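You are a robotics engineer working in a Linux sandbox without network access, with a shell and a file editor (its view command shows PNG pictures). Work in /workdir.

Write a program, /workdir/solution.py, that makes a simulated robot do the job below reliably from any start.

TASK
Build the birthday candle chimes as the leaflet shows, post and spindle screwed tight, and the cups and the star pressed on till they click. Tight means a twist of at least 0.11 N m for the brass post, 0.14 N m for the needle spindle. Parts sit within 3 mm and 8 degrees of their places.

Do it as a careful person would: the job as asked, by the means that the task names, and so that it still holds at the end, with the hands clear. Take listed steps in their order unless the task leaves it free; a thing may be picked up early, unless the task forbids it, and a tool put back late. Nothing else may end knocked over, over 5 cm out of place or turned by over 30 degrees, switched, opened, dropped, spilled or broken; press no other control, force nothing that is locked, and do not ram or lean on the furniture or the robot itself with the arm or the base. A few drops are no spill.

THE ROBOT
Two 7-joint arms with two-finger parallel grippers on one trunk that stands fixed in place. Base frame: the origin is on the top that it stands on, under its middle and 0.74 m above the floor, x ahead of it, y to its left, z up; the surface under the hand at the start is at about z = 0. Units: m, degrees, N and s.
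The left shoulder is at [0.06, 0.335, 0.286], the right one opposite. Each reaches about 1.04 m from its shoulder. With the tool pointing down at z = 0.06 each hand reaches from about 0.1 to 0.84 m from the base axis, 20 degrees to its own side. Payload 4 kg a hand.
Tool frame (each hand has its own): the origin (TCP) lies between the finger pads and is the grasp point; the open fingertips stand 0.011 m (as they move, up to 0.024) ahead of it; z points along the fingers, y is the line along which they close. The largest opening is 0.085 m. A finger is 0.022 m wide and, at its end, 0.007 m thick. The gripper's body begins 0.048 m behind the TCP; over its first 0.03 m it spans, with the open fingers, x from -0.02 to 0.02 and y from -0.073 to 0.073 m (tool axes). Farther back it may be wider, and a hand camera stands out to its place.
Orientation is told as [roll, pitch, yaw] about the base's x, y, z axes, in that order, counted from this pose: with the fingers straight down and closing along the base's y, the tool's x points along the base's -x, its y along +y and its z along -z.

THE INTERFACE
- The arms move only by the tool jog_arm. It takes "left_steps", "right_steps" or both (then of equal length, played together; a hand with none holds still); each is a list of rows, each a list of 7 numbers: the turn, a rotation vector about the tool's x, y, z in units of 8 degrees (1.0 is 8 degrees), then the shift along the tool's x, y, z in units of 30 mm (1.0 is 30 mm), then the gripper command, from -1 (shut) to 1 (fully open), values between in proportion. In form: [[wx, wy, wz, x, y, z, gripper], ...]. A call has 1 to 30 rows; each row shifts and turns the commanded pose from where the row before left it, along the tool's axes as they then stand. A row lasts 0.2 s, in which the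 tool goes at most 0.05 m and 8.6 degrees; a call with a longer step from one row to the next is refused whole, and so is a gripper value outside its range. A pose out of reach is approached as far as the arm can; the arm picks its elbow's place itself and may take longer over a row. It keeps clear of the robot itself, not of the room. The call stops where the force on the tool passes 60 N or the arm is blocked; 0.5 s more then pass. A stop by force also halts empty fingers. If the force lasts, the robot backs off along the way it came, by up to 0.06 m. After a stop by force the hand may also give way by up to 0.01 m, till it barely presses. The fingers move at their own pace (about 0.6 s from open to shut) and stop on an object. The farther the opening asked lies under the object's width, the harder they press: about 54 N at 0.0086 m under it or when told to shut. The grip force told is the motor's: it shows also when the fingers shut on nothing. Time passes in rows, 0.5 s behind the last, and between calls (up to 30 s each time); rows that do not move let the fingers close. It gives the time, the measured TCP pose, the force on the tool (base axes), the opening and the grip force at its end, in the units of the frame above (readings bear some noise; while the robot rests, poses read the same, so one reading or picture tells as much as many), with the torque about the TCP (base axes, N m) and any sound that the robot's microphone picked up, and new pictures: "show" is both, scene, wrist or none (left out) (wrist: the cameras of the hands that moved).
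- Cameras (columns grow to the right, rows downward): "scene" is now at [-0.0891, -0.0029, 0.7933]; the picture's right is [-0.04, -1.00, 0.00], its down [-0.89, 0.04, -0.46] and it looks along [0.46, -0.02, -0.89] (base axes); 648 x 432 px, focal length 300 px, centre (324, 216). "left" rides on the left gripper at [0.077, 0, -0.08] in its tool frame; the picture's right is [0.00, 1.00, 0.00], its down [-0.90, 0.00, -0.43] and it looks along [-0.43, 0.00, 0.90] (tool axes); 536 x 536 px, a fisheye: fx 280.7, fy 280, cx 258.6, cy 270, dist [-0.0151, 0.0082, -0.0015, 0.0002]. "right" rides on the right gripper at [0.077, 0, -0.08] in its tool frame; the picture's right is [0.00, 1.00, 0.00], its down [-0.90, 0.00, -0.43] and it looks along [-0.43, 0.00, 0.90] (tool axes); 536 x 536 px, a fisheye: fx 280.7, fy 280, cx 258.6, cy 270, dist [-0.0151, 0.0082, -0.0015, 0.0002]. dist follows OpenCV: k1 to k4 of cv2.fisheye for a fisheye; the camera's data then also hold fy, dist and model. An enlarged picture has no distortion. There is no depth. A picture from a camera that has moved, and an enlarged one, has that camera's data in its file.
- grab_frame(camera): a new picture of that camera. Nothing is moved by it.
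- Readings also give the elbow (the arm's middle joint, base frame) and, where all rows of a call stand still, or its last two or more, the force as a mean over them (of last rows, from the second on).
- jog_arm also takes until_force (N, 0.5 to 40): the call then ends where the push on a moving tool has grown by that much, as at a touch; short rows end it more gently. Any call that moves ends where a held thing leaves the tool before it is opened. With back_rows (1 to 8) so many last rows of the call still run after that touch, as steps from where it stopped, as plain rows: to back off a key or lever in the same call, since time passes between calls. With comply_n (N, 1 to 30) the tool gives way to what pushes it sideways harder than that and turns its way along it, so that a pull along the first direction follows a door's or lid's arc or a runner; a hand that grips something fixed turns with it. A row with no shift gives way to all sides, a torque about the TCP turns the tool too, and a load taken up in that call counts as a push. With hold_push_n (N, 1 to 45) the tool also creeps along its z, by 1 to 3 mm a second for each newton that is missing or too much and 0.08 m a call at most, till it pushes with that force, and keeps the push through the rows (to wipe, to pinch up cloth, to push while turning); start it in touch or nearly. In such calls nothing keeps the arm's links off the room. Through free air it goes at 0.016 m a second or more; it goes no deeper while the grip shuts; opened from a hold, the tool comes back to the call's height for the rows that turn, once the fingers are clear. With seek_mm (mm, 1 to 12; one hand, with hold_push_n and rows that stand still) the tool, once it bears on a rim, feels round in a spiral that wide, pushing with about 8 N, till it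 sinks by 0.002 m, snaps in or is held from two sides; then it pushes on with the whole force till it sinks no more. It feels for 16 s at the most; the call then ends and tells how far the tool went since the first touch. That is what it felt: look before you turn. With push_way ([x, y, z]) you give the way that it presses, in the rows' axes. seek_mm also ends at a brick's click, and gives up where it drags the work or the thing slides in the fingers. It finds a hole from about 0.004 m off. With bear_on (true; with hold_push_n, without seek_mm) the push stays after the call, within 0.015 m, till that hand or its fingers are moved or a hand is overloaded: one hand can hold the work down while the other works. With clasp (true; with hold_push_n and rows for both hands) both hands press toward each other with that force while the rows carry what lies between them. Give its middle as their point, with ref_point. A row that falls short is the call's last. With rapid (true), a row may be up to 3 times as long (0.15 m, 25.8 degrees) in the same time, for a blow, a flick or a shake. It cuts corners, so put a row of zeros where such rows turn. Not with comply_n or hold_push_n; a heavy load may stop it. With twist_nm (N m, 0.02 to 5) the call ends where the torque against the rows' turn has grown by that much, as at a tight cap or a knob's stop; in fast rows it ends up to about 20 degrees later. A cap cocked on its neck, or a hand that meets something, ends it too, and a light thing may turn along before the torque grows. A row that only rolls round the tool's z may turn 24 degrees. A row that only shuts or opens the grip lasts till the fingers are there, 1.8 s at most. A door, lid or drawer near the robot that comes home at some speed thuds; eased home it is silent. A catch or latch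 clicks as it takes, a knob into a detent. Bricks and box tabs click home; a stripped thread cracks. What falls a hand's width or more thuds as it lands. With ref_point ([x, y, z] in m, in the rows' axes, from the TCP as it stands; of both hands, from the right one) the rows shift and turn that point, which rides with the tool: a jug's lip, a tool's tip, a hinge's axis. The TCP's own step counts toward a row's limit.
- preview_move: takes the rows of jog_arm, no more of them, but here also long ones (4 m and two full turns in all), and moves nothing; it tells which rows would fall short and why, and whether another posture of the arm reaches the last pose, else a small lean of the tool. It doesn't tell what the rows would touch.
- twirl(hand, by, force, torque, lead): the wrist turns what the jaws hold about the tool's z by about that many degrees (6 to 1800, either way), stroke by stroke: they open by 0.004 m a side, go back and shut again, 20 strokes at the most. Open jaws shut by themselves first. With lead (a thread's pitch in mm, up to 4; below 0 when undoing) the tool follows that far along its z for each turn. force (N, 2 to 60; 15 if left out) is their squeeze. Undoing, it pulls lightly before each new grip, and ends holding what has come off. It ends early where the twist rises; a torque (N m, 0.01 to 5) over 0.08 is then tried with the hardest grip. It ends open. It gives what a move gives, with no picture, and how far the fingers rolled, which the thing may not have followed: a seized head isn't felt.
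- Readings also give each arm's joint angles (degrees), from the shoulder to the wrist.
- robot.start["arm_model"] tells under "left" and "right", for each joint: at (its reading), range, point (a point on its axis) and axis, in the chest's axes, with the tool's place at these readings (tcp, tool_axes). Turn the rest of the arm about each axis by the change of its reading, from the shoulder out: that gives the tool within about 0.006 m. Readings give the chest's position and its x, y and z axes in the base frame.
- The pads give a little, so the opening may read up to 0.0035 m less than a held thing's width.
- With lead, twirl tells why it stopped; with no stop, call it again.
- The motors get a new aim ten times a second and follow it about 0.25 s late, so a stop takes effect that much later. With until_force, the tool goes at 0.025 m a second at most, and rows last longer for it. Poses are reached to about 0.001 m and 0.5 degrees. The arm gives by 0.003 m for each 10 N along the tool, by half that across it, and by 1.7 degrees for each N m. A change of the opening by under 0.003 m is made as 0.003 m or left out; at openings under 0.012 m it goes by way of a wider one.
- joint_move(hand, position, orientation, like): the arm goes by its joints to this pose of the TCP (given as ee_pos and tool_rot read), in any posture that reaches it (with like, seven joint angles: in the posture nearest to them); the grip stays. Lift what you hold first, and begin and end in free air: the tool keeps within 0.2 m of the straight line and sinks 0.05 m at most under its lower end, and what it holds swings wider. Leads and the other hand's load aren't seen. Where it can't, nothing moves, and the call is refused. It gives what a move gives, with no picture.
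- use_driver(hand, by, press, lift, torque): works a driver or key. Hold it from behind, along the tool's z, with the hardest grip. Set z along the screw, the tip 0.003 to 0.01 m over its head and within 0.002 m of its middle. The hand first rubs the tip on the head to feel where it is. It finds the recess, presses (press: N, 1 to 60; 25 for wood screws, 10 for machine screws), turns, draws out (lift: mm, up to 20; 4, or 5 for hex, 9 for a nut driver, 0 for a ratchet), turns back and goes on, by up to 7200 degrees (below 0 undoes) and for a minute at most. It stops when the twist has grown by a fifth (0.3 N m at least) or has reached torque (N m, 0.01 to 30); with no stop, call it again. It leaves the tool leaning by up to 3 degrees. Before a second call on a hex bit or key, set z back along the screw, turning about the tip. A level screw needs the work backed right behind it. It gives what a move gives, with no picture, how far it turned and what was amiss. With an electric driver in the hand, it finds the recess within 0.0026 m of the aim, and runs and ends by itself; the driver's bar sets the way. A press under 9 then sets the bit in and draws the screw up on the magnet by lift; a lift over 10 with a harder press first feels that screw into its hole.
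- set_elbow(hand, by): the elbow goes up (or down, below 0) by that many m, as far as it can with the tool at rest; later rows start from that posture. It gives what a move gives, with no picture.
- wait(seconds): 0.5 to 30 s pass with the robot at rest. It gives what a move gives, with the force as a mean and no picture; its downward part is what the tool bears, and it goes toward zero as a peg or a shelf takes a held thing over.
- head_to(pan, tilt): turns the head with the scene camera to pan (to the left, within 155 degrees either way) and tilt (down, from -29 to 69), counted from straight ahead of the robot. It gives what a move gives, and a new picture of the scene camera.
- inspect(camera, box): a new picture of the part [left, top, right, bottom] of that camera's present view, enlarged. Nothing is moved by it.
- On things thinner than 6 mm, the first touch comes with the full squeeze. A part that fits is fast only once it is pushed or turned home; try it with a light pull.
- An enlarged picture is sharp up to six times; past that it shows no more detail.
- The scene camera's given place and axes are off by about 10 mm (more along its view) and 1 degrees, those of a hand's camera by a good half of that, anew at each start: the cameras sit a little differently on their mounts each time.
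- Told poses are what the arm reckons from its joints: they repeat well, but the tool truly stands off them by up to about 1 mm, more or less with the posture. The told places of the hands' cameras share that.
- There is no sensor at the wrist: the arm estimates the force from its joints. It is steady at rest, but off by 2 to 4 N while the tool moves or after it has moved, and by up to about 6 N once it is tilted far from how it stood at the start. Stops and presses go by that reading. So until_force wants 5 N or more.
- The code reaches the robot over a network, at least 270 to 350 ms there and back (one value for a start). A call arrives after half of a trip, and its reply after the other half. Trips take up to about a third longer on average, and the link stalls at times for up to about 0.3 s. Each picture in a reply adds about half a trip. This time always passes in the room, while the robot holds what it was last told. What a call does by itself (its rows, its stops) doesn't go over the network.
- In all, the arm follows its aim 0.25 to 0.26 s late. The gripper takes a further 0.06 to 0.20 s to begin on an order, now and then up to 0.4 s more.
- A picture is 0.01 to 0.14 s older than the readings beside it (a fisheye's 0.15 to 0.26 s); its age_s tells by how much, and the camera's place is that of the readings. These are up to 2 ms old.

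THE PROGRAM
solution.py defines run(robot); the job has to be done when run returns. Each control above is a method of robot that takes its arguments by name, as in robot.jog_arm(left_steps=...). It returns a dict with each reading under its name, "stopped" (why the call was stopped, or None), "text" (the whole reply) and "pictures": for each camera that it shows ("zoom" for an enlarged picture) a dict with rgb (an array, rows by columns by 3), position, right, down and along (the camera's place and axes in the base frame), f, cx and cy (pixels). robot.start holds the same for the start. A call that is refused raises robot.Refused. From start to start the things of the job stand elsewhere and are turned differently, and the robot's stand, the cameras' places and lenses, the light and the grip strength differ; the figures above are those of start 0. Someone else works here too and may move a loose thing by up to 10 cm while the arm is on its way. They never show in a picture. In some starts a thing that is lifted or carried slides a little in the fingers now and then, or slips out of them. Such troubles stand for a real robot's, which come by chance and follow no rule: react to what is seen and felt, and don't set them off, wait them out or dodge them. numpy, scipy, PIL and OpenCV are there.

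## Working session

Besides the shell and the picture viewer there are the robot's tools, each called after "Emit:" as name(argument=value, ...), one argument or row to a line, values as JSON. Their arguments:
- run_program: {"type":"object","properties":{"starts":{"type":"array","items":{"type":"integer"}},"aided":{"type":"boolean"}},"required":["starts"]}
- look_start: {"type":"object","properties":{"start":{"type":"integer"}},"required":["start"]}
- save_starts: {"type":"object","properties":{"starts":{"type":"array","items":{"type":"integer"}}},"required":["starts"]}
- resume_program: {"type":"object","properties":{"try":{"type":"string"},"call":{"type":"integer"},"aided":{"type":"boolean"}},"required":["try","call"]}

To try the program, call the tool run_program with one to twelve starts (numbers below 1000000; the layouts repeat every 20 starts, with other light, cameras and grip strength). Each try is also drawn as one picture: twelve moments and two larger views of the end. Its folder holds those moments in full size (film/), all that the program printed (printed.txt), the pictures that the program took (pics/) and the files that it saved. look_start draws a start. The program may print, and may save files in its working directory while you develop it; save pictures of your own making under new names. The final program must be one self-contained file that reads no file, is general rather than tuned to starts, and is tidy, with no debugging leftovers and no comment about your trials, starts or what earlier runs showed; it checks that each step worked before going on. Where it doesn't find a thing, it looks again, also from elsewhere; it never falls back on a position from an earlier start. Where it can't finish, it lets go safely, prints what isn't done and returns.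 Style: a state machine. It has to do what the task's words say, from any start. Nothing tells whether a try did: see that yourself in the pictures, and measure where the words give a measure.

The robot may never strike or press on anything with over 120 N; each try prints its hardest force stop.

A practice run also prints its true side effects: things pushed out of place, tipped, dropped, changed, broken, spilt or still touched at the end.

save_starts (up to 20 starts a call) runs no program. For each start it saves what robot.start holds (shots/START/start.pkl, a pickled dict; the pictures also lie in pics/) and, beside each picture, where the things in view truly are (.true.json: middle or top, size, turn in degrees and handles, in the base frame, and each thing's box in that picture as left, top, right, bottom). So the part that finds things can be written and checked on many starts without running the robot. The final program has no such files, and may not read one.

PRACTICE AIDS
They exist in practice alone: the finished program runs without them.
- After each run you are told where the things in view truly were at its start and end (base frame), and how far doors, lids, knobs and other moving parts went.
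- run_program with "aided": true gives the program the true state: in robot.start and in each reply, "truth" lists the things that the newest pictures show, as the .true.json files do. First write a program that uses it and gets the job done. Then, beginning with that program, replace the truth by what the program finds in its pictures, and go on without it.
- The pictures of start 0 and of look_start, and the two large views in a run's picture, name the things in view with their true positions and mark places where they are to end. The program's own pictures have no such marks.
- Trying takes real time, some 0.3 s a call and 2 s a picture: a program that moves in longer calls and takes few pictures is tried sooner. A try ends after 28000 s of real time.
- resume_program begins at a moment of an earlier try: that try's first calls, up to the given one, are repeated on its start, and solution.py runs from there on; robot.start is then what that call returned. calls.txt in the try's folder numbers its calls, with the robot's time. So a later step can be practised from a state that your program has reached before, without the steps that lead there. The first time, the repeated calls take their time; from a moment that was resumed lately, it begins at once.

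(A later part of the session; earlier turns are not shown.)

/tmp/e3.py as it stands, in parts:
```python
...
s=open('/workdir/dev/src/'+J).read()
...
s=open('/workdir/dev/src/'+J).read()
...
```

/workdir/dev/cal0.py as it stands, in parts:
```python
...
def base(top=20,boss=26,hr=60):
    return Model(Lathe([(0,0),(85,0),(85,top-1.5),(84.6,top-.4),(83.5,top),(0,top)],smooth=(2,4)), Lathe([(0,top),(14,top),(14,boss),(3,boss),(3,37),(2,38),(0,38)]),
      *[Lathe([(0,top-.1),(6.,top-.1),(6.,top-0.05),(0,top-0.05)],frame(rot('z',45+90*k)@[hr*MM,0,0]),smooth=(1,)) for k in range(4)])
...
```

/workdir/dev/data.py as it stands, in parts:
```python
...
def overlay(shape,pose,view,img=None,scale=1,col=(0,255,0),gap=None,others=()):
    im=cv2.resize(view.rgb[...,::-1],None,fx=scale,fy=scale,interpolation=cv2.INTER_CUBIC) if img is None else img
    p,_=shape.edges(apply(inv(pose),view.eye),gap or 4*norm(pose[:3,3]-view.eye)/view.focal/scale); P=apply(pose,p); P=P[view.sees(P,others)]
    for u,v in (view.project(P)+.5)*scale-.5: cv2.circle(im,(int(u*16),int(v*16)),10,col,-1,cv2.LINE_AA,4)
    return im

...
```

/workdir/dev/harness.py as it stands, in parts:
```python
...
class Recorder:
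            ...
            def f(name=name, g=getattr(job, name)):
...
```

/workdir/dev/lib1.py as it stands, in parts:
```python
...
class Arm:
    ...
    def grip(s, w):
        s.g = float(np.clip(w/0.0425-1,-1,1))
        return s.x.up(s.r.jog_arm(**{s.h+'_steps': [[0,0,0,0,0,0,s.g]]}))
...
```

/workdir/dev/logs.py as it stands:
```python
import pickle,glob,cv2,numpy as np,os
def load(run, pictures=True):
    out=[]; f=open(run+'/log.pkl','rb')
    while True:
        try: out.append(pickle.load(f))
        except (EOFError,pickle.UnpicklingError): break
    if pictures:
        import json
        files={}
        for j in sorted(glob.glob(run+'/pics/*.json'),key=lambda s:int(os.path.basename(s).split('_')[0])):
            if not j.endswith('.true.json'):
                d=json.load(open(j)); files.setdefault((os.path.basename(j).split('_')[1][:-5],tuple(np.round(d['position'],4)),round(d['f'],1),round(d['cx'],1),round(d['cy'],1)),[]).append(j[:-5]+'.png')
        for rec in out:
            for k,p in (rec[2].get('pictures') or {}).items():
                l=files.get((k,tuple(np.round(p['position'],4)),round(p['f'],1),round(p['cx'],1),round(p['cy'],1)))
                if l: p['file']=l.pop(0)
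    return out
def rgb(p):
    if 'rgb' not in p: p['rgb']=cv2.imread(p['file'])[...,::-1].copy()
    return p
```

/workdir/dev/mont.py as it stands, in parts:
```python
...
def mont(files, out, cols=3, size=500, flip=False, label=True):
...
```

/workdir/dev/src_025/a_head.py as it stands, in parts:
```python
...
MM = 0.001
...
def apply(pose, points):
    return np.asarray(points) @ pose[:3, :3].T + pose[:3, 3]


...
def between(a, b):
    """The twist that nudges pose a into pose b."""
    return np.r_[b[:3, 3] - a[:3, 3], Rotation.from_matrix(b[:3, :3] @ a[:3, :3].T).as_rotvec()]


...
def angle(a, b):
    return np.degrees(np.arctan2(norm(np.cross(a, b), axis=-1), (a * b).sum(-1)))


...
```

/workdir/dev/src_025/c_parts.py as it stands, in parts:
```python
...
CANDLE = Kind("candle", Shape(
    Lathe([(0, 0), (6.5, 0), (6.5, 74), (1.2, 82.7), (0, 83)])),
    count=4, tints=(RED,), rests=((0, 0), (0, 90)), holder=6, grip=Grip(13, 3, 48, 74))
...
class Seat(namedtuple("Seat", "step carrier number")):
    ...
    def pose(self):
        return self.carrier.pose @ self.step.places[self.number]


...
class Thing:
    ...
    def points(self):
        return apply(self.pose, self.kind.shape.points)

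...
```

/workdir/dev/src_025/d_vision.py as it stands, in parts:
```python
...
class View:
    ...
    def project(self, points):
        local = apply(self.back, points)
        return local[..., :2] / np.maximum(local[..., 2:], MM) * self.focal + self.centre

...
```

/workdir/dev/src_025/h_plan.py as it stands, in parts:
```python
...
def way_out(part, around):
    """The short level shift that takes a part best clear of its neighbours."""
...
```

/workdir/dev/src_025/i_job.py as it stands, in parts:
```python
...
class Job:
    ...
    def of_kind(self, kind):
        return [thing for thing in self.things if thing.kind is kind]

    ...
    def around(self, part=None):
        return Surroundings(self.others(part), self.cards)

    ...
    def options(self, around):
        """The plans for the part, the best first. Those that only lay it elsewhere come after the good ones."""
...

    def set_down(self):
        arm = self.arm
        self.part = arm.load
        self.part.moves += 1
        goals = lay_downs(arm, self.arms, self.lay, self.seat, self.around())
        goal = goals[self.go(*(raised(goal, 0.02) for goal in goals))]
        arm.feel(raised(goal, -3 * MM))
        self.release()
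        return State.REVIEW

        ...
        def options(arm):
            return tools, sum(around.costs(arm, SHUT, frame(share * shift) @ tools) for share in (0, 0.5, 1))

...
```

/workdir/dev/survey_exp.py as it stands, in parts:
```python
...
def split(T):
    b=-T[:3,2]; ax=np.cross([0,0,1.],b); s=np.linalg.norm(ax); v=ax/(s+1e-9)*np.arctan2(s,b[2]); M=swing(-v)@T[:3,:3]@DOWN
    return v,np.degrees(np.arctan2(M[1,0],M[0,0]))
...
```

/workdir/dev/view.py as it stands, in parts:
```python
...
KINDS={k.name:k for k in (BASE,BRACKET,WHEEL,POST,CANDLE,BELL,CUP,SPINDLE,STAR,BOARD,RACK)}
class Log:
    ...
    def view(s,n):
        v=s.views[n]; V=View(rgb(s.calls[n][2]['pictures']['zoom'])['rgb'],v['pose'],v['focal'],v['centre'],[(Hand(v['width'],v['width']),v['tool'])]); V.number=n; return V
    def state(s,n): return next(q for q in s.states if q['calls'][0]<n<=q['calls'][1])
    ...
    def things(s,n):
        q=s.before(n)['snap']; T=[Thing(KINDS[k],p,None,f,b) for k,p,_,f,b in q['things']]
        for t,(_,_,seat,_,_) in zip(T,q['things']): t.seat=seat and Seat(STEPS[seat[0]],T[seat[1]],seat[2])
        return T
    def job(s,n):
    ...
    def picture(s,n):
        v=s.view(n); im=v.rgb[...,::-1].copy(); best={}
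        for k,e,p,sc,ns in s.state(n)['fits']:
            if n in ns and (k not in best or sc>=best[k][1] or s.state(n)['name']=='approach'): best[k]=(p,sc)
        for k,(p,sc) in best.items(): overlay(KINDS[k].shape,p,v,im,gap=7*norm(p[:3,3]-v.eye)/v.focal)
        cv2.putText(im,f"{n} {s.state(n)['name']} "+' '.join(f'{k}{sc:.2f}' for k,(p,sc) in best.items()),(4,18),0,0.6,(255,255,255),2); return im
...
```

```bash
cd /workdir; OMP_NUM_THREADS=1 python3 - <<'EOF'
exec(open('/workdir/dev/view.py').read().split("if __name__")[0])
ims=[]
for run,ns in ('025_start40',(605,627,634,659)),('025_start43',(456,)),('025_start45',(713,)),('025_start49',(253,274)):
    L=Log(run)
    for n in ns: ims.append(L.picture(min(L.views,key=lambda v:abs(v-n))))
mont(ims,'/tmp/v.png',4,400)
EOF
OMP_NUM_THREADS=1 python3 dev/calls.py 025_start40 596 650 | cut -c1-200; tail -12 runs/025_start43/trace.txt | cut -c1-140; grep -c drag runs/025_start43/trace.txt
```

```text
596 jog_arm l 5r d=[-3.4 0.4 -29.8] w=[-0.0 0.0 -0.0] g32.5  t1223 p=[199.9 -208.6 57.4] r=[0.7 -6.5 -12.6] F=[0.3 -0.3 -3.4] Tz=0.05 w35.5/22
597 preview l 12r d=[-121.1 301.5 -200.2] w=[5.0 17.3 -68.0] g32.5 every row is in reach
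598 jog_arm l 15r d=[-121.1 301.5 -200.2] w=[5.0 17.3 -68.0] g32.5  t1228 p=[225.8 96.2 236.3] r=[0.0 15.1 54.7] F=[0.3 -1.4 -2.5] Tz=-0.17 w35.5/22
599 jog_arm l 1r d=[0.0 0.0 0.0] w=[0.0 0.0 0.0] g60.5  t1229 p=[225.7 96.4 236.0] r=[0.0 15.1 54.6] F=[0.8 -1.7 -2.0] Tz=-0.2 w60.3/0 heard: thud
600 jog_arm l 1r d=[0.0 0.0 0.0] w=[0.0 0.0 0.0] g32.5  t1231 p=[225.6 96.4 235.9] r=[0.0 15.1 54.6] F=[0.7 -1.6 -2.0] Tz=-0.18 w32.6/0
601 wait r {seconds: 1} t1233 p=[239.9 -709.1 361.0] r=[0.1 0.1 -179.7] F=[-1.0 1.9 -0.5] Tz=0.15 w30.3/0
602 jog_arm l 3r d=[13.0 0.0 -48.3] w=[-0.0 0.0 0.0] g32.5  t1234 p=[225.2 97.0 286.7] r=[-0.2 15.0 54.6] F=[1.3 -0.3 -5.1] Tz=-0.24 w32.6/0
603 preview l 5r d=[-33.8 -43.7 40.2] w=[-3.4 -14.5 24.6] g32.5 every row is in reach
604 jog_arm l 7r d=[-34.7 -43.1 40.4] w=[-3.4 -14.5 24.6] g32.5  t1238 p=[279.1 87.6 241.4] r=[0.1 0.5 29.9] F=[-1.5 -1.1 -0.9] Tz=-0.06 w32.6/0
605 inspect l 
606 preview l 12r d=[-715.5 -84.2 -120.3] w=[0.4 -0.0 -150.1] g32.5 every row is in reach
607 jog_arm l 24r d=[-706.9 -130.6 -120.3] w=[0.4 -0.0 -150.1] g32.5  t1251 p=[238.3 709.5 360.1] r=[0.0 0.2 -179.7] F=[1.2 1.8 -2.6] Tz=-0.08 w32.6/0
608 preview r 12r d=[543.0 -237.7 166.1] w=[0.1 -0.1 -89.8] g30.5 every row is in reach
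609 jog_arm r 25r d=[551.4 -216.1 166.1] w=[0.1 -0.1 -89.8] g30.5  t1258 p=[477.6 -217.2 194.7] r=[0.0 0.0 -90.1] F=[-0.8 0.2 0.3] Tz=0.02 w30.3/0
610 jog_arm r 1r d=[0.9 -3.4 -0.6] w=[0.0 0.0 -0.1] g30.5  t1259 p=[473.8 -216.2 194.8] r=[0.1 0.0 -90.0] F=[-0.2 0.5 -1.9] Tz=0.04 w30.3/0
611 inspect r 
612 inspect r 
613 inspect r 
614 preview r 7r d=[98.2 43.7 157.6] w=[-1.7 -10.0 -77.9] g30.5 every row is in reach
615 preview r 12r d=[179.7 -327.9 65.9] w=[13.1 -25.9 53.6] g30.5 every row is in reach
616 jog_arm r 1r d=[0.0 0.0 0.0] w=[0.0 0.0 0.0] g45.0  t1268 p=[474.0 -216.2 194.7] r=[0.0 0.1 -90.0] F=[-0.2 0.6 -1.9] Tz=0.03 w45.5/0
617 preview r 7r d=[98.8 41.9 122.8] w=[-1.7 -10.2 -77.9] g45.0 every row is in reach
618 jog_arm r 13r d=[96.6 47.6 122.1] w=[-1.7 -10.2 -77.9] g45.0  t1272 p=[461.8 -127.8 64.3] r=[-5.7 -9.9 -11.6] F=[-0.5 -0.2 -0.9] Tz=0.0 w45.5/0
619 inspect r 
620 jog_arm r 14r d=[-2.1 0.3 34.1] w=[-0.1 2.5 -0.0] g45.0 {until_force: 8} t1277 p=[467.8 -132.7 31.4] r=[-5.7 -7.2 -12.1] F=[-0.1 0.9 0.4] Tz=0.11 w45.5/0
621 jog_arm r 1r d=[0.0 0.0 0.0] w=[0.0 0.0 0.0] g32.5  t1279 p=[467.9 -132.5 31.9] r=[-5.7 -7.2 -12.1] F=[-0.1 0.8 0.5] Tz=0.11 w35.9/23
622 jog_arm r 5r d=[-3.8 -3.0 -29.6] w=[0.0 0.0 -0.0] g32.5  t1281 p=[468.2 -132.9 62.1] r=[-5.7 -7.3 -12.2] F=[-0.9 -0.8 -1.9] Tz=-0.29 w35.9/23
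623 preview r 12r d=[192.4 -156.8 -188.5] w=[25.0 -3.8 127.0] g32.5 every row is in reach
624 jog_arm r 25r d=[184.2 -168.5 -186.8] w=[25.0 -3.8 127.0] g32.5  t1287 p=[226.3 91.8 241.3] r=[-0.1 -30.0 -141.6] F=[0.7 -1.0 -2.6] Tz=-0.07 w35.9/24
625 inspect r 
626 jog_arm r 5r d=[31.1 0.1 53.9] w=[-0.0 -0.0 -0.0] g32.5  t1290 p=[226.0 92.0 178.7] r=[-0.1 -30.0 -141.6] F=[0.1 -0.9 -3.5] Tz=0.01 w35.9/24
627 inspect r 
628 inspect r 
629 jog_arm r 2r d=[8.6 -1.6 9.0] w=[-0.4 0.6 0.2] g32.5  t1293 p=[227.3 95.4 166.8] r=[0.2 -29.5 -141.7] F=[-1.0 -1.2 -1.6] Tz=0.04 w35.9/23
630 jog_arm r 23r d=[16.1 0.1 28.9] w=[-0.1 0.1 0.1] g32.5 {until_force: 6} t1296 p=[227.6 95.4 158.5] r=[0.2 -29.5 -141.7] F=[-0.5 -1.7 -0.5] Tz=0.05 w35.9/23 STOP stopped in row 10 (right hand): the
631 jog_arm r 5r d=[0.0 0.0 0.0] w=[0.0 0.0 0.0] g32.5 {hold_push_n: 8 seek_mm: 3} t1302 p=[227.3 94.2 158.1] r=[-0.2 -28.3 -141.7] F=[2.7 -0.9 -2.1] Tz=-0.13 w35.9/24 STOP stopped in row 5 (right han
632 jog_arm r 2r d=[-9.8 -0.1 -18.1] w=[0.0 0.0 0.0] g32.5  t1304 p=[227.3 93.9 179.1] r=[-0.2 -28.3 -141.7] F=[1.5 0.1 -2.6] Tz=-0.17 w35.9/24
633 inspect r 
634 inspect r 
635 jog_arm r 2r d=[6.2 -0.7 12.4] w=[-0.8 -0.6 0.4] g32.5  t1306 p=[226.3 94.3 165.4] r=[0.7 -29.0 -142.1] F=[0.4 -0.4 -4.1] Tz=-0.17 w35.9/24
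636 jog_arm r 23r d=[16.1 -0.1 29.0] w=[-0.1 0.1 0.1] g32.5 {until_force: 6} t1309 p=[226.6 94.8 158.0] r=[0.7 -29.0 -142.1] F=[0.8 -0.8 -0.2] Tz=0.05 w35.9/23 STOP stopped in row 7 (right hand): the 
637 jog_arm r 5r d=[0.0 0.0 0.0] w=[0.0 0.0 0.0] g32.5 {hold_push_n: 8 seek_mm: 3} t1316 p=[226.9 95.8 157.5] r=[1.0 -29.7 -142.2] F=[0.3 0.1 0.7] Tz=-0.05 w35.9/23 STOP stopped in row 5 (right hand):
638 jog_arm r 2r d=[-10.1 0.3 -17.6] w=[-0.0 -0.0 -0.0] g32.5  t1317 p=[227.0 96.2 177.8] r=[1.0 -29.7 -142.2] F=[0.7 -1.4 -3.4] Tz=-0.15 w35.9/23
639 inspect r 
640 inspect r 
641 jog_arm r 2r d=[4.4 0.9 11.2] w=[0.3 0.0 -0.2] g32.5  t1320 p=[225.7 94.0 165.9] r=[0.5 -29.5 -142.0] F=[-1.0 -2.1 -2.8] Tz=-0.11 w35.9/23
642 jog_arm r 1r d=[0.6 0.1 -0.3] w=[-0.1 -0.2 0.0] g32.5  t1321 p=[227.1 94.0 166.1] r=[1.0 -29.8 -142.2] F=[1.8 -1.8 -2.1] Tz=-0.09 w35.9/23
643 jog_arm r 23r d=[16.1 -1.1 29.1] w=[0.3 0.1 -0.2] g32.5 {until_force: 6} t1324 p=[226.5 95.1 157.7] r=[1.0 -29.8 -142.2] F=[1.2 -1.0 -0.2] Tz=0.0 w35.9/22 STOP stopped in row 9 (right hand): the f
644 jog_arm r 5r d=[0.0 0.0 0.0] w=[0.0 0.0 0.0] g32.5 {hold_push_n: 8 seek_mm: 3} t1331 p=[227.0 95.7 157.3] r=[1.0 -30.5 -142.9] F=[1.2 -1.9 -2.5] Tz=-0.26 w35.9/23 STOP stopped in row 5 (right hand
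645 wait r {seconds: 1} t1333 p=[227.0 95.8 157.3] r=[1.0 -30.5 -142.9] F=[1.4 -2.2 -2.6] Tz=-0.26 w35.9/24
646 jog_arm r 4r d=[-15.2 0.5 -25.8] w=[-0.0 -0.0 -0.0] g32.5  t1335 p=[226.7 96.1 187.4] r=[1.0 -30.5 -142.9] F=[0.3 0.0 -1.6] Tz=-0.11 w35.9/23
647 preview r 13r d=[133.6 251.7 97.5] w=[16.8 23.3 32.3] g32.5 every row is in reach
648 jog_arm r 18r d=[133.6 251.7 97.5] w=[16.8 23.3 32.3] g32.5  t1342 p=[450.9 -59.7 49.5] r=[-5.5 -7.0 -176.7] F=[-0.6 0.3 -1.3] Tz=0.1 w35.9/23
649 jog_arm r 15r d=[2.5 2.2 21.9] w=[0.1 -0.1 0.2] g32.5 {until_force: 6} t1346 p=[451.8 -58.7 29.1] r=[-5.5 -7.0 -176.7] F=[1.8 -0.4 0.2] Tz=0.15 w35.9/23 STOP stopped in row 15 (right hand): the fo
650 jog_arm r 1r d=[0.0 0.0 0.0] w=[0.0 0.0 0.0] g44.9  t1348 p=[451.6 -58.8 29.1] r=[-5.5 -7.0 -177.2] F=[1.8 0.7 0.3] Tz=0.07 w44.8/0
 1278 #603 l choose   candle   cpu 0.0  -> FIND
 1278 #603 l find     candle   cpu 2.0 can0.86 can0.60 can0.55 can0.58 can0.81 can0.79 can0.79 -> PLAN
 1285 #609 l plan     candle   cpu 5.0  -> DRAG
 1285 #609 l drag     candle   cpu 0.8  -> REVIEW
 1313 #618 l review   candle   cpu 4.8 bas0.42 bas0.70 bas0.41 bas0.40 bas0.40 bas0.40 bas0.41 -> CHOOSE
 1318 #621 l choose   candle   cpu 0.0  -> FIND
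 1318 #621 l find     candle   cpu 2.9 can0.65 can0.63 can0.57 can0.55 can0.80 can0.79 can0.79 -> PLAN
 1325 #627 l plan     candle   cpu 8.5  -> DRAG
 1325 #627 l drag     candle   cpu 1.2  -> REVIEW
 1359 #636 l review   candle   cpu 5.4 bas0.42 bas0.70 bas0.41 bas0.41 bas0.39 bas0.41 bas0.42 -> CHOOSE
 1363 #639 l choose   candle   cpu 0.0  -> FINISH
 1363 #639 l finish   candle   cpu 0.1  -> DONE
10
```

View /tmp/v.png

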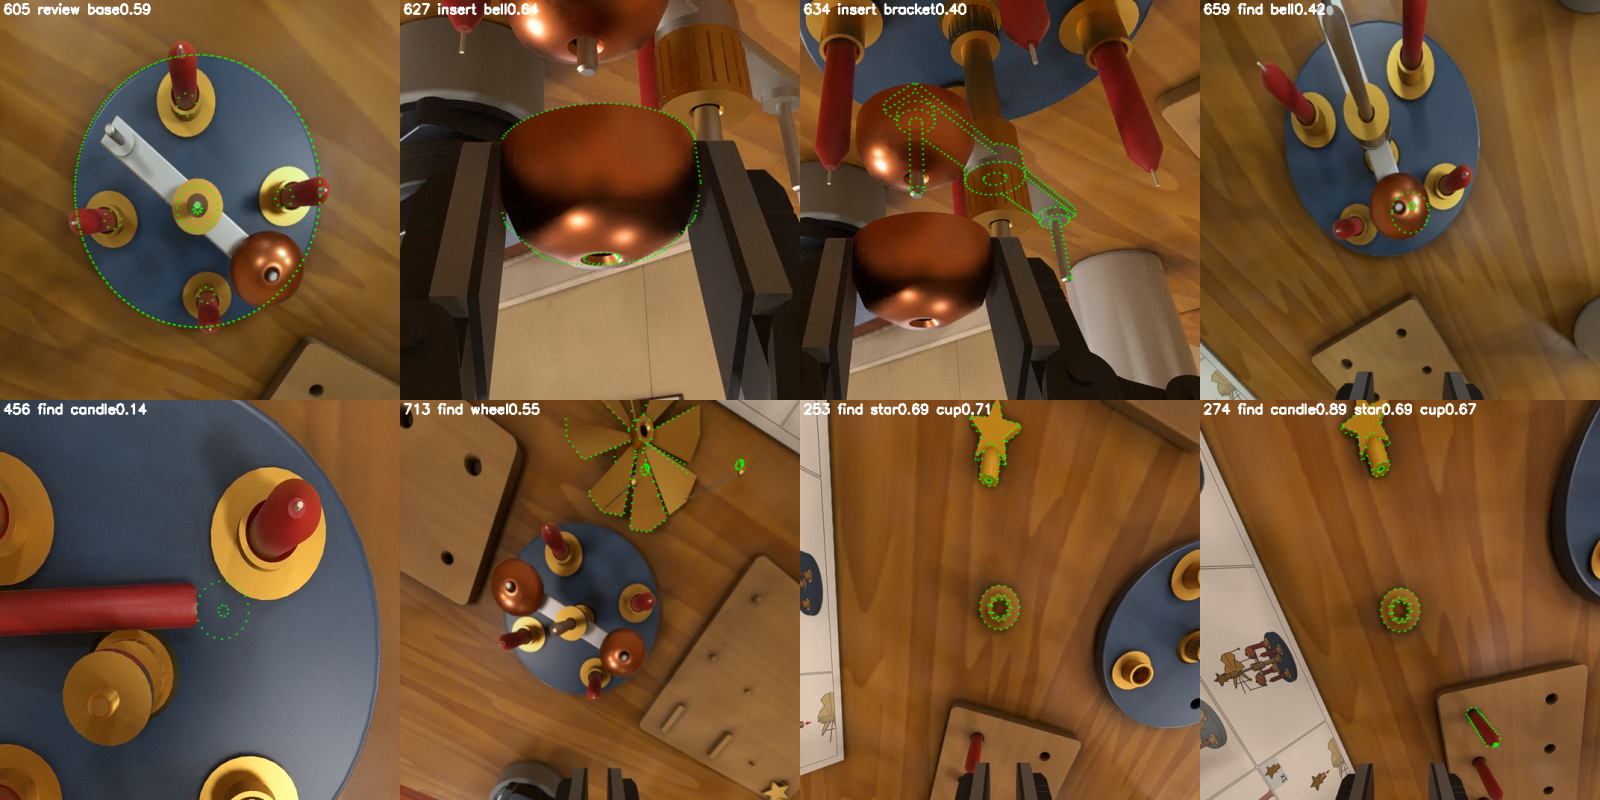

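```bash
cd /workdir; cat > dev/drops.py <<'EOF'
exec(open('/workdir/dev/view.py').read().split("if __name__")[0])
for d in sorted(glob.glob(f'/workdir/runs/{sys.argv[1]}_*')):
    run=os.path.basename(d); L=Log(run); drops=[(l.split()[1],l[l.index('['):l.index(']')+1],int(l.split()[-1])) for l in open(d+'/trace.txt') if l.startswith('DROP')]
    for name,where,call in drops:
        k=next(i for i,s in enumerate(L.states) if s['calls'][1]>call); s=L.states[k]; ix=s['snap']['part']; out=[]
        for q in L.states[k+1:]:
            sn=q['snap']
            if sn['part'] is None or sn['part']!=ix and not any(o=='LOST' for o in out): continue
            t=sn['things'][sn['part']]
            if t[0]!=name: continue
            T=Thing(KINDS[t[0]],t[1]); b=sn['things'][0][1][:3,3]
            if q['name']=='find': out.append('LOST' if 'TROUBLE' in q['result'] else f"[#{q['calls'][1]} t{T.tilt:.0f} z{T.points[:,2].min()*1e3:.0f} r{norm((T.middle-b)[:2])*1e3:.0f}]")
            elif 'TROUBLE' in q['result']: out.append('!'+q['name'])
            elif q['name'] in('set_down','drag'): out.append(q['name'])
            elif q['name']=='check': out.append('OK'); break
        print(run[-2:],name,where,' '.join(out)[:230])
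EOF
OMP_NUM_THREADS=1 python3 dev/drops.py 025
```

```text
40 spindle [ 249. -298.  184.] [#476 t97 z12 r322] OK
40 bell [223.  92. 226.] [#671 t4 z-0 r260] OK
41 candle [341.  10. 169.] [#417 t0 z6 r167] OK
41 candle [343.  92. 169.] [#442 t0 z0 r247] OK
41 bell [ 427. -361.  224.] [#659 t2 z12 r209] OK
41 bell [ 296. -175.  223.] [#686 t0 z-0 r252] OK
42 cup [ 174. -136.  155.] [#279 t0 z22 r60] OK
42 cup [ 297. -169.  143.] [#320 t112 z0 r125] set_down [#349 t41 z0 r211] !carry [#411 t0 z22 r48] OK
42 cup [222. -49. 149.] [#411 t0 z22 r48] OK
42 candle [285. -69. 170.] [#556 t88 z-0 r127] set_down [#589 t90 z0 r169] OK
43 candle [186.  34. 203.] [#458 t90 z22 r28] !plan [#470 t90 z22 r28] drag [#488 t90 z22 r29] drag [#505 t90 z22 r28] drag [#522 t90 z22 r29] drag [#539 t90 z22 r29] drag [#556 t90 z22 r28] drag [#573 t90 z22 r29] drag [#591 t90 z22 r30] drag [#609 t90 z22
44 candle [330. 180. 168.] [#412 t90 z0 r174] set_down [#434 t90 z0 r244] !insert set_down [#485 t90 z-0 r269] !carry [#511 t90 z0 r134] !carry [#539 t90 z0 r109] set_down [#560 t90 z0 r215] OK
44 candle [339.  92. 172.] [#511 t90 z0 r134] !carry [#539 t90 z0 r109] set_down [#560 t90 z0 r215] OK
44 candle [278. 120. 178.] [#539 t90 z0 r109] set_down [#560 t90 z0 r215] OK
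44 bell [ 185. -282.  208.] [#782 t4 z-0 r346] OK
45 bracket [235. -63. 169.] [#467 t8 z12 r113] OK
45 spindle [ 154. -125.  106.] [#517 t84 z0 r211] set_down [#538 t97 z0 r156] OK
45 wheel [270.  34. 276.] [#715 t155 z0 r151] drag [#734 t155 z-0 r150] drag [#751 t155 z-0 r151] drag [#768 t155 z-0 r141] drag [#785 t155 z-0 r142] drag [#802 t155 z-0 r142] drag [#819 t155 z-0 r142] drag [#836 t155 z-0 r141] drag [#853 t155 z-0 r142] dr
46 cup [419. 143.  80.] [#308 t41 z0 r227] OK
46 candle [364.  99. 109.] [#445 t0 z6 r157] !carry [#468 t0 z0 r95] OK
46 candle [345.  36. 168.] [#468 t0 z0 r95] OK
46 spindle [320.  11. 209.] [#571 t97 z-0 r133] OK
47 cup [269. -86. 158.] [#365 t0 z22 r60] OK
47 candle [346.  88. 182.] [#505 t0 z6 r136] !carry [#528 t0 z6 r138] OK
47 candle [346.  88. 137.] [#528 t0 z6 r138] OK
47 wheel [ 436. -307.  278.] [#774 t10 z12 r287] OK
48 cup [325. 241. 148.] [#281 t0 z22 r203] OK
48 cup [349. 136. 178.] [#320 t41 z0 r130] OK
48 spindle [ 209. -104.  188.] [#512 t97 z-0 r265] set_down [#536 t97 z0 r202] !carry
48 spindle [259.  51. 198.] 
49 cup [244.  77. 155.] 
50 post [ 270. -206.  178.] [#95 t0 z0 r111] OK
50 cup [300. 115. 146.] [#321 t41 z0 r230] OK
50 cup [ 191. -136.  155.] [#406 t0 z22 r59] OK
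50 bell [291. -95. 224.] [#767 t153 z22 r67] set_down [#789 t3 z-0 r152] OK
51 candle [369. 241. 169.] [#407 t0 z22 r284] OK
51 spindle [432. -96. 181.] [#523 t97 z0 r165] set_down [#544 t96 z0 r180] !carry [#569 t0 z22 r3] !drag
51 spindle [288. -33. 218.] [#569 t0 z22 r3] !drag
51 wheel [ 448. -244.  277.] [#822 t7 z6 r271] OK
```

```bash
cd /workdir; OMP_NUM_THREADS=1 python3 dev/calls.py 025_start43 470 482 | cut -c1-190; cat > /tmp/t.py <<'EOF'
exec(open('/workdir/dev/view.py').read().split("if __name__")[0])
import time
L=Log('025_start43'); job=L.job(471); part=job.part; around=job.around(part); b=job.base.middle
print('base',b,'part',part.middle-b,'axis',part.pose[:3,2],'candles',[np.round((t.middle-b)[:2]*1e3) for t in job.of_kind(CANDLE) if t.seat])
print('shift',way_out(part,around))
first=L.things(394); seated=[t for t in first if t.kind is CANDLE and t.seat]; print('at the drop',[np.round((t.middle-b)[:2]*1e3) for t in seated])
job.things=[t for t in job.things if not(t.kind is CANDLE and t.seat and not any(norm(t.middle-s.middle)<0.01 for s in seated))]
for p in list(job.options(job.around(part)))[:4]: print(p.arm.side,'%.1f'%p.cost,p.place is None,'w%.0f'%p.grip.width,'lean %.0f'%angle((part.pose@p.grasp)[:3,2],-Z))
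mont([L.picture(n) for n in L.views if 466<=n<=488][:6],'/tmp/v.png',3,450)
EOF
OMP_NUM_THREADS=1 python3 /tmp/t.py
```

```text
470 inspect l 
471 jog_arm l 1r d=[0.0 0.0 0.0] w=[0.0 0.0 0.0] g0.0  t919 p=[232.5 121.3 203.9] r=[-0.2 -0.2 90.1] F=[0.4 -1.0 1.6] Tz=0.07 w0.0/38
472 preview l 7r d=[82.9 -35.1 102.6] w=[-19.8 3.6 -19.9] g0.0 every row is in reach
473 jog_arm l 9r d=[83.3 -36.1 102.2] w=[-19.8 3.6 -19.9] g0.0  t922 p=[248.6 39.9 96.7] r=[20.2 0.3 109.9] F=[1.4 -1.4 1.0] Tz=-0.07 w0.0/38
474 jog_arm l 15r d=[0.1 -1.2 34.6] w=[0.2 -0.2 -0.2] g0.0 {until_force: 8} t926 p=[238.1 36.5 64.2] r=[20.0 -0.1 109.8] F=[0.4 -1.2 0.9] Tz=0.19 w0.0/38
475 jog_arm l 18r d=[0.6 -4.6 11.6] w=[-0.0 0.2 -0.2] g0.0 {until_force: 6} t929 p=[239.3 35.7 58.6] r=[20.0 -0.1 110.3] F=[0.3 -0.2 1.6] Tz=0.03 w0.0/38 STOP stopped in row 13 (left hand): 
476 jog_arm l 17r d=[0.3 -47.0 -17.1] w=[0.0 0.0 -0.0] g0.0 {until_force: 15} t934 p=[286.6 53.4 58.6] r=[19.9 -0.1 110.4] F=[-1.1 -1.8 1.5] Tz=-0.1 w0.0/37
477 jog_arm l 1r d=[-0.0 2.0 -5.6] w=[0.0 0.0 0.0] g0.0  t934 p=[287.1 53.5 64.5] r=[19.9 -0.1 110.3] F=[-0.4 -1.2 1.2] Tz=-0.18 w0.0/38
478 jog_arm l 1r d=[0.0 0.0 0.0] w=[0.0 0.0 0.0] g9.0  t936 p=[287.2 53.5 64.4] r=[19.9 -0.1 110.3] F=[-0.5 -1.3 1.2] Tz=-0.18 w10.1/0
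479 jog_arm l 3r d=[-0.0 0.0 -35.0] w=[-0.0 -0.0 0.0] g9.0  t937 p=[297.7 58.4 97.4] r=[19.9 0.0 110.4] F=[-0.4 -0.8 1.3] Tz=-0.28 w10.1/0
480 preview l 8r d=[-88.5 95.6 -120.7] w=[18.7 -6.0 35.4] g9.0 every row is in reach
481 jog_arm l 10r d=[-88.5 95.6 -120.7] w=[18.7 -6.0 35.4] g9.0  t941 p=[235.2 138.0 234.0] r=[0.1 0.1 74.7] F=[0.8 -1.8 0.7] Tz=-0.02 w10.1/0
482 inspect l 
base [0.21  0.055 0.019] part [ 0.02 -0.02  0.01] axis [0.999 0.047 0.002] candles [array([ 40., -44.]), array([-45., -40.]), array([44., 41.])]
shift [0.047 0.017 0.   ]
at the drop [array([ 41., -44.])]
```

```bash
cd /workdir; grep -n -B4 -A1 "does not go in" runs/025_start44/trace.txt | cut -c1-150; grep -n -B3 -A6 "closed to" runs/025_start50/trace.txt | cut -c1-150; grep -n -B2 "pick .*left the" runs/025_start50/trace.txt runs/025_start41/trace.txt | cut -c1-150; grep -A14 "DROP spindle at .288" runs/025_start51/trace.txt | cut -c1-150
```

```text
97-  818 #434 r plan     candle   cpu 3.9 cost 5.4 -> APPROACH
98-  833 #438 r approach candle   cpu 0.9 can0.58 can0.54 can0.55 can0.86 -> PICK
99-  842 #442 r pick     candle   cpu 0.0  -> CARRY
100-  850 #445 r carry    candle   cpu 0.8 bas0.59 -> INSERT
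101:  856 #448 r insert   candle   cpu 2.2 cup0.87 can0.61 can0.79 cup0.87 can0.59 can0.79 cup0.87 -> TROUBLE the candle does not go in
102-  933 #470 r recover  candle   cpu 0.0  -> SET_DOWN
203- 1759 #834 r find     star     cpu 3.4 sta0.59 sta0.83 sta0.83 sta0.75 sta0.82 sta0.82 sta0.74 -> PLAN
204- 1770 #840 l plan     star     cpu 3.6 cost 5.5* -> APPROACH
205- 1785 #843 l approach star     cpu 1.4 sta0.70 sta0.67 sta0.60 sta0.91 -> PICK
206: 1797 #848 l pick     star     cpu 0.0  -> TROUBLE the fingers closed to 19 mm instead of 23 mm
207- 1804 #850 l recover  star     cpu 0.1  -> REVIEW
208- 1808 #852 l review   star     cpu 6.0 bas0.24 bas0.69 bas0.21 bas0.26 bas0.64 bas0.21 bas0.25 -> CHOOSE
209- 1814 #855 r choose   star     cpu 0.2  -> FIND
210- 1827 #857 r find     star     cpu 6.4 sta0.21 sta0.23 sta0.23 sta0.23 sta0.30 sta0.28 sta0.13 -> PLAN
211- 1832 #862 r plan     star     cpu 2.0 cost 6.4* -> APPROACH
212- 1832 #863 r approach star     cpu 1.5 sta0.79 sta0.79 sta0.55 sta0.80 -> PICK
runs/025_start50/trace.txt-26-  344 #172 r plan     cup      cpu 6.9 cost 0.3 -> APPROACH
runs/025_start50/trace.txt-27-  344 #174 r approach cup      cpu 1.6 cup0.74 cup0.72 cup0.52 cup0.79 -> PICK
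runs/025_start50/trace.txt:28:  360 #178 r pick     cup      cpu 0.0  -> TROUBLE the cup has left the fingers
--
runs/025_start50/trace.txt-43-  460 #232 r plan     cup      cpu 5.6 cost 0.3 -> APPROACH
runs/025_start50/trace.txt-44-  460 #234 r approach cup      cpu 1.6 cup0.64 cup0.62 cup0.54 cup0.81 -> PICK
runs/025_start50/trace.txt:45:  476 #238 r pick     cup      cpu 0.0  -> TROUBLE the cup has left the fingers
--
runs/025_start41/trace.txt-27-  356 #186 r plan     cup      cpu 4.1 cost 2.5 -> APPROACH
runs/025_start41/trace.txt-28-  356 #188 r approach cup      cpu 1.9 cup0.76 cup0.76 cup0.66 cup0.87 -> PICK
runs/025_start41/trace.txt:29:  371 #191 r pick     cup      cpu 0.0  -> TROUBLE the cup has left the fingers
DROP spindle at [288. -33. 218.] call 558
 1095 #556 l carry    spindle  cpu 0.4  -> TROUBLE the spindle has left the fingers
 1103 #560 l recover  spindle  cpu 0.1  -> REVIEW
 1107 #562 l review   spindle  cpu 7.9 bas0.33 bas0.61 bas0.31 bas0.31 bas0.33 bas0.31 bas0.32 -> CHOOSE
 1111 #565 l choose   spindle  cpu 0.0  -> FIND
 1111 #565 l find     spindle  cpu 2.7 spi0.23 spi0.24 spi0.23 spi0.23 spi0.42 spi0.00 spi0.47 -> PLAN
 1121 #569 l plan     spindle  cpu32.5  -> DRAG
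 1121 #569 l drag     spindle  cpu 1.1  -> TROUBLE the left arm finds no way there
 1155 #570 l recover  spindle  cpu 0.1  -> REVIEW
 1159 #573 l review   spindle  cpu 8.2 bas0.32 bas0.60 bas0.31 bas0.32 bas0.32 bas0.30 bas0.32 -> CHOOSE
 1168 #578 l choose   spindle  cpu 0.0  -> FIND
 1168 #578 l find     spindle  cpu 3.1 spi0.28 spi0.20 spi0.29 spi0.19 spi0.00 spi0.00 spi0.00 -> TROUBLE no spindle lies where one was expected
 1178 #582 l recover  spindle  cpu 0.1  -> REVIEW
 1184 #584 l review   spindle  cpu 7.7 bas0.33 bas0.62 bas0.31 bas0.31 bas0.34 bas0.31 bas0.33 -> CHOOSE
 1187 #587 l choose   spindle  cpu 0.0  -> SURVEY
```

```bash
cd /workdir; OMP_NUM_THREADS=1 python3 dev/calls.py 025_start44 442 470 | cut -c1-210; OMP_NUM_THREADS=1 python3 dev/calls.py 025_start50 847 850 | cut -c1-210;  grep -A22 "SURVEY" runs/025_start51/trace.txt | tail -21 | cut -c1-150 | head -9; OMP_NUM_THREADS=1 python3 - <<'EOF'
exec(open('/workdir/dev/view.py').read().split("if __name__")[0])
ims=[]
for run,ns in ('025_start44',(442,450,451,457)),('025_start50',(848,861)),('025_start51',(565,601)):
    L=Log(run)
    for n in ns: ims.append(L.picture(min(L.views,key=lambda v:abs(v-n))))
mont(ims,'/tmp/v.png',4,400)
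EOF
```

```text
442 inspect r 
443 jog_arm r 15r d=[0.1 -1.2 34.9] w=[-0.3 0.0 0.3] g22.0 {until_force: 8} t847 p=[427.0 24.9 26.7] r=[-0.1 29.9 -75.0] F=[-0.5 -1.8 0.7] Tz=0.02 w22.4/0
444 jog_arm r 1r d=[0.0 0.0 0.0] w=[0.0 0.0 0.0] g10.0  t848 p=[427.2 24.7 26.9] r=[0.0 30.0 -75.0] F=[-0.3 -1.7 0.7] Tz=0.03 w12.9/17
445 jog_arm r 5r d=[15.0 0.0 -26.0] w=[-0.0 -0.0 0.0] g10.0  t850 p=[427.6 25.3 58.0] r=[0.0 29.9 -75.0] F=[-0.7 -1.8 -2.7] Tz=-0.04 w12.9/17
446 preview r 12r d=[21.7 -147.5 -3.5] w=[22.5 -31.8 137.5] g10.0 every row is in reach
447 jog_arm r 25r d=[15.0 -143.1 -0.1] w=[22.5 -31.8 137.5] g10.0  t856 p=[217.3 100.0 205.8] r=[0.0 -60.0 159.7] F=[-1.5 -1.7 0.0] Tz=-0.22 w12.9/16
448 inspect r 
449 jog_arm r 6r d=[65.9 0.0 38.1] w=[-0.0 -0.0 0.0] g10.0  t859 p=[217.7 100.5 129.2] r=[-0.2 -60.1 159.9] F=[-0.1 0.7 0.9] Tz=0.01 w12.9/17
450 inspect r 
451 inspect r 
452 jog_arm r 2r d=[8.3 -0.6 5.3] w=[-0.3 1.8 0.6] g10.0  t862 p=[217.9 101.1 119.7] r=[1.0 -58.1 158.8] F=[-0.9 -1.1 0.9] Tz=-0.11 w12.9/16
453 jog_arm r 18r d=[22.2 -0.2 14.2] w=[-0.1 -0.2 0.0] g10.0 {until_force: 6} t864 p=[217.6 101.5 116.2] r=[0.9 -58.1 158.9] F=[-3.0 -2.5 1.4] Tz=-0.42 w12.9/17 STOP stopped in row 6 (right hand): the force on 
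454 jog_arm r 5r d=[0.0 0.0 0.0] w=[0.0 0.0 0.0] g10.0 {hold_push_n: 8 seek_mm: 3} t882 p=[220.1 100.9 112.7] r=[0.5 -58.8 159.2] F=[-3.9 -1.5 10.8] Tz=-0.36 w12.9/18
455 jog_arm r 2r d=[-15.5 0.1 -9.4] w=[-0.0 0.0 -0.0] g10.0  t883 p=[220.7 99.9 126.2] r=[0.9 -58.1 158.3] F=[0.0 -1.2 -1.4] Tz=-0.39 w12.9/18
456 jog_arm r 1r d=[-4.4 -0.7 -1.6] w=[-0.4 -0.7 -0.5] g10.0  t884 p=[219.4 101.1 130.9] r=[0.5 -58.8 159.2] F=[0.0 -1.7 -0.1] Tz=-0.36 w12.9/19
457 inspect r 
458 inspect r 
459 jog_arm r 2r d=[7.5 0.6 10.6] w=[0.1 6.1 -0.1] g10.0  t887 p=[214.9 102.0 118.4] r=[0.3 -53.0 159.3] F=[0.1 -2.0 0.7] Tz=-0.34 w12.9/18
460 jog_arm r 1r d=[-0.6 -0.0 -0.0] w=[0.0 0.3 -0.1] g10.0  t888 p=[214.6 102.1 119.1] r=[0.1 -52.5 159.5] F=[-0.6 -2.2 -0.1] Tz=-0.37 w12.9/19
461 jog_arm r 18r d=[20.8 -0.1 16.0] w=[-0.0 -0.2 -0.0] g10.0 {until_force: 6} t890 p=[214.4 102.6 114.1] r=[0.0 -52.6 159.5] F=[-0.8 -1.8 2.4] Tz=-0.29 w12.9/19 STOP stopped in row 7 (right hand): the force on
462 jog_arm r 5r d=[0.0 0.0 0.0] w=[0.0 0.0 0.0] g10.0 {hold_push_n: 8 seek_mm: 3} t907 p=[216.3 102.4 110.3] r=[-0.1 -52.9 159.0] F=[-1.2 -1.9 7.4] Tz=-0.18 w12.9/18
463 jog_arm r 2r d=[-15.8 -0.0 -11.9] w=[-0.0 -0.0 0.0] g10.0  t909 p=[217.8 101.0 125.4] r=[-0.4 -52.5 159.3] F=[0.0 -0.6 0.2] Tz=-0.14 w12.9/18
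464 jog_arm r 1r d=[-4.8 -0.8 -1.3] w=[-0.1 -0.4 0.2] g10.0  t910 p=[216.4 102.8 130.7] r=[0.1 -53.0 158.9] F=[0.4 -0.5 0.1] Tz=-0.17 w12.9/19
465 inspect r 
466 inspect r 
467 jog_arm r 3r d=[16.1 1.5 9.0] w=[0.3 -4.3 -0.3] g10.0  t913 p=[217.2 100.4 111.6] r=[0.0 -57.1 159.1] F=[-0.6 -1.8 1.7] Tz=-0.15 w12.9/18
468 jog_arm r 1r d=[-0.4 -0.5 -0.8] w=[0.3 -0.2 -0.2] g10.0  t914 p=[218.4 100.6 112.6] r=[-1.2 -57.4 159.7] F=[-0.7 -0.3 0.9] Tz=-0.04 w12.9/18
469 jog_arm r 18r d=[21.7 0.3 14.7] w=[-0.4 0.1 0.1] g10.0 {until_force: 6} t916 p=[218.0 100.4 108.9] r=[-1.1 -57.4 159.7] F=[0.1 -1.2 1.5] Tz=-0.09 w12.9/18 STOP stopped in row 6 (right hand): the force on th
470 jog_arm r 5r d=[0.0 0.0 0.0] w=[0.0 0.0 0.0] g10.0 {hold_push_n: 8 seek_mm: 3} t933 p=[216.6 101.3 103.9] r=[-1.2 -57.6 158.3] F=[-3.4 -1.2 5.7] Tz=-0.19 w12.9/18
847 jog_arm l 13r d=[-81.0 208.7 300.0] w=[-0.8 5.9 13.4] g32.0  t1797 p=[190.4 -486.4 54.1] r=[-0.2 40.1 89.8] F=[1.6 0.7 0.8] Tz=-0.56 w31.1/0
848 inspect l 
849 jog_arm l 15r d=[-1.0 -2.1 35.1] w=[-1.0 0.6 -0.6] g32.0 {until_force: 8} t1803 p=[192.2 -508.7 27.3] r=[1.8 40.6 91.1] F=[0.0 1.2 -0.9] Tz=-0.29 w31.1/0
850 jog_arm l 1r d=[0.0 0.0 0.0] w=[0.0 0.0 0.0] g19.0  t1804 p=[192.4 -508.6 27.2] r=[1.8 40.6 91.1] F=[0.3 1.1 -1.4] Tz=-0.36 w19.2/0
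 1224 #615 r choose   spindle  cpu 0.0  -> FIND
 1224 #615 r find     spindle  cpu 3.9 spi0.42 spi0.27 spi0.28 spi0.34 spi0.32 spi0.21 spi0.24 -> PLAN
 1238 #620 r plan     spindle  cpu 1.9 cost 4.4 -> APPROACH
 1238 #622 r approach spindle  cpu 1.1 spi0.52 spi0.52 spi0.49 spi0.70 -> PICK
 1251 #625 r pick     spindle  cpu 0.0  -> CARRY
 1260 #628 r carry    spindle  cpu 0.8 bas0.62 -> INSERT
 1271 #632 r insert   spindle  cpu 0.6 spi0.84 spi0.81 pos0.84 -> CHECK
 1289 #641 r check    spindle  cpu 1.6 spi0.76 bas0.61 spi0.74 -> CHOOSE
 1302 #648 r choose   spindle  cpu 0.0  -> SCREW
```

View /tmp/v.png

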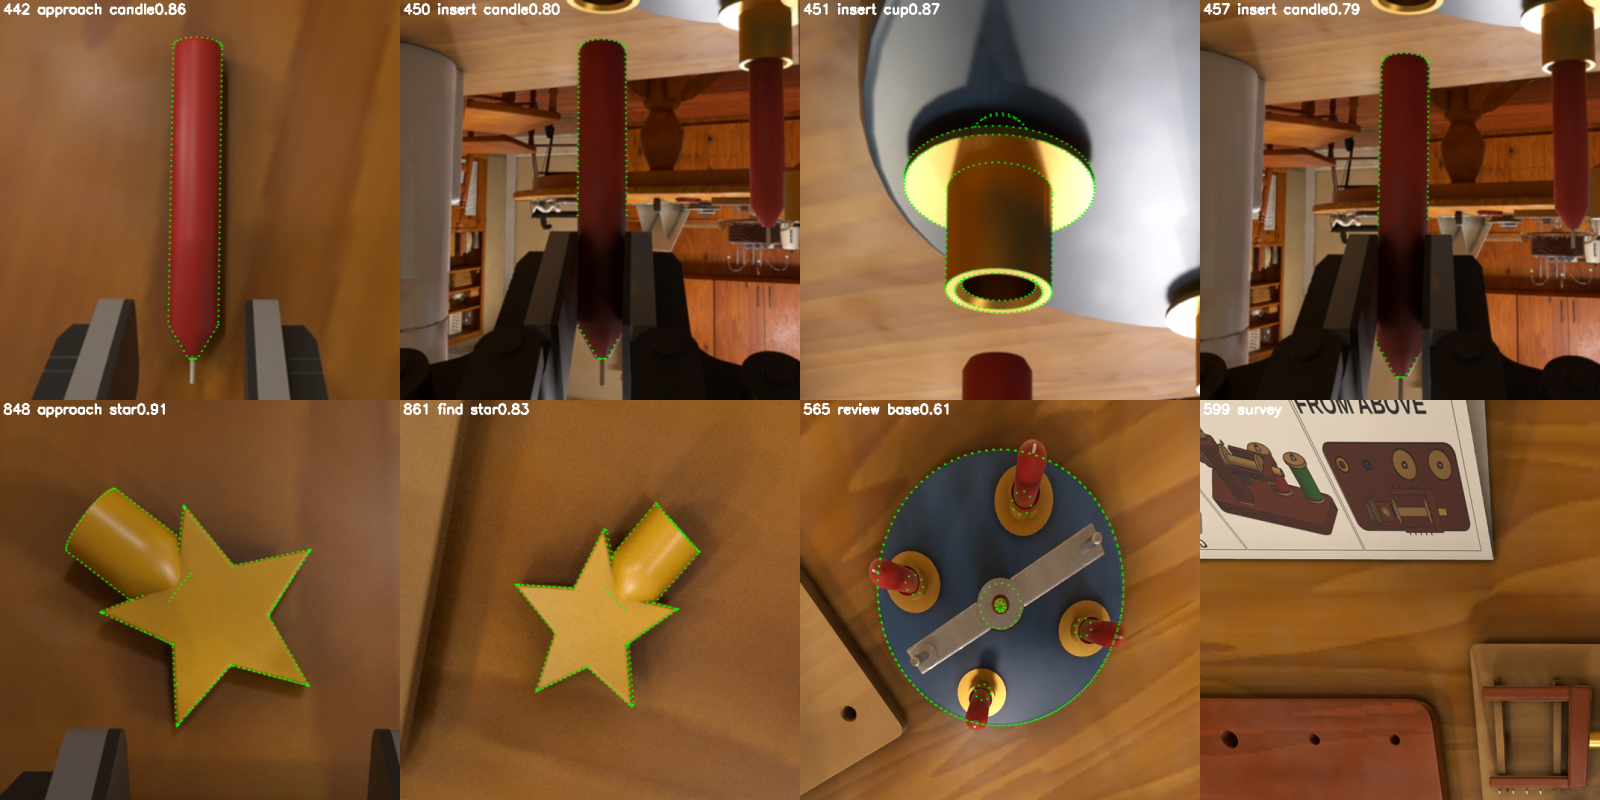

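```bash
cd /workdir; cat > dev/inserts.py <<'EOF'
exec(open('/workdir/dev/view.py').read().split("if __name__")[0])
from collections import defaultdict
rows=defaultdict(list)
for d in sorted(sum((glob.glob(f'/workdir/runs/{a}_*') for a in sys.argv[1:]),[])):
    run=os.path.basename(d); L=Log(run)
    for k,s in enumerate(L.states):
        if s['name']!='insert' or not s['fits']: continue
        name=s['fits'][0][0]; sn=L.states[k-1]['snap']; held=sn['arms'][sn['arm']]['held']
        slant=angle(held[:3,2],-Z); (_,e,p,sc,ns),(_,_,p2,sc2,_)=s['fits'][:2]; tool=L.views[ns[0]]['tool']
        q=p2 if sc2>sc+0.08 else p
        tw=between(inv(tool)@e,inv(tool)@q); foot=(q-e)[:3,3]; f=foot@tool[:3,:3]
        calls=L.calls[s['calls'][0]+1:s['calls'][1]+1]; seeks=sum('seek_mm' in a for _,a,_ in calls); n=len(s['fits'])//3
        rows[name].append((slant,np.degrees(tw[4]),norm(foot[:2])*1e3,seeks,n,sc2>sc+0.08,run[:3]+run[-3:],s['calls'][0]))
for name,R in rows.items():
    A=np.array([r[:6] for r in R],float)
    print(name,len(R),'pitch med %.1f sd %.1f'%(np.median(A[:,1]),1.48*np.median(abs(A[:,1]-np.median(A[:,1])))),'foot med %.1f'%np.median(A[:,2]),'seek',int((A[:,3]>0).sum()),'retry',int((A[:,4]>1).sum()),'slid',int(A[:,5].sum()))
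    for r in R:
        if r[4]>1 or name=='candle' and r[0]>35: print('    slant %.0f pitch %.1f foot %.1f seeks %d tries %d slid %d %s #%d'%r)
EOF
OMP_NUM_THREADS=1 python3 dev/inserts.py 022 025
```

```text
post 24 pitch med 0.0 sd 0.1 foot med 0.5 seek 0 retry 0 slid 0
cup 94 pitch med 0.1 sd 0.2 foot med 0.3 seek 4 retry 1 slid 0
    slant 0 pitch 0.2 foot 2.1 seeks 2 tries 2 slid 0 025t45 #299
candle 92 pitch med -0.8 sd 0.4 foot med 1.2 seek 4 retry 1 slid 1
    slant 60 pitch -0.1 foot 0.8 seeks 0 tries 1 slid 0 025t42 #606
    slant 60 pitch -1.8 foot 1.8 seeks 3 tries 3 slid 0 025t44 #448
    slant 60 pitch -1.5 foot 1.6 seeks 0 tries 1 slid 0 025t44 #575
bracket 22 pitch med 0.3 sd 0.3 foot med 0.4 seek 0 retry 0 slid 0
spindle 22 pitch med 0.7 sd 1.5 foot med 0.2 seek 22 retry 0 slid 1
bell 44 pitch med -0.3 sd 0.6 foot med 0.4 seek 2 retry 1 slid 0
    slant 30 pitch -0.6 foot 0.1 seeks 3 tries 3 slid 0 025t40 #625
wheel 20 pitch med -0.1 sd 0.3 foot med 0.4 seek 0 retry 0 slid 0
star 20 pitch med 0.0 sd 0.3 foot med 0.3 seek 1 retry 0 slid 0
```

```bash
cd /workdir; OMP_NUM_THREADS=1 python3 - <<'EOF'
exec(open('/workdir/dev/view.py').read().split("if __name__")[0])
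ims=[]
def crop(run,n,z):
    L=Log(run); v=L.view(n); k,e,p,sc,ns=max((f for f in L.state(n)['fits'] if n in f[4] and f[0]=='candle'),key=lambda f:f[3])
    im=overlay(CANDLE.shape,p,v,scale=5,gap=0.0006); c=(v.project(apply(p,z*MM*Z))*5).astype(int); im=np.pad(im,((300,300),(300,300),(0,0)))
    return im[c[1]+50:c[1]+550,c[0]+50:c[0]+550]
L=Log('025_start44'); ns=[s['fits'][0][4][0] for s in L.states if s['name']=='insert' and s['fits'][0][0]=='candle']; print(ns)
ims=[crop('025_start44',442,3),crop('025_start44',442,78),crop('025_start44',450,3),crop('025_start44',ns[0],3),crop('025_start44',ns[0],70)]
mont(ims+[L.picture(ns[0])],'/tmp/v.png',3,480)
EOF
```

```text
[325, 351, 377, 450, 577]
```

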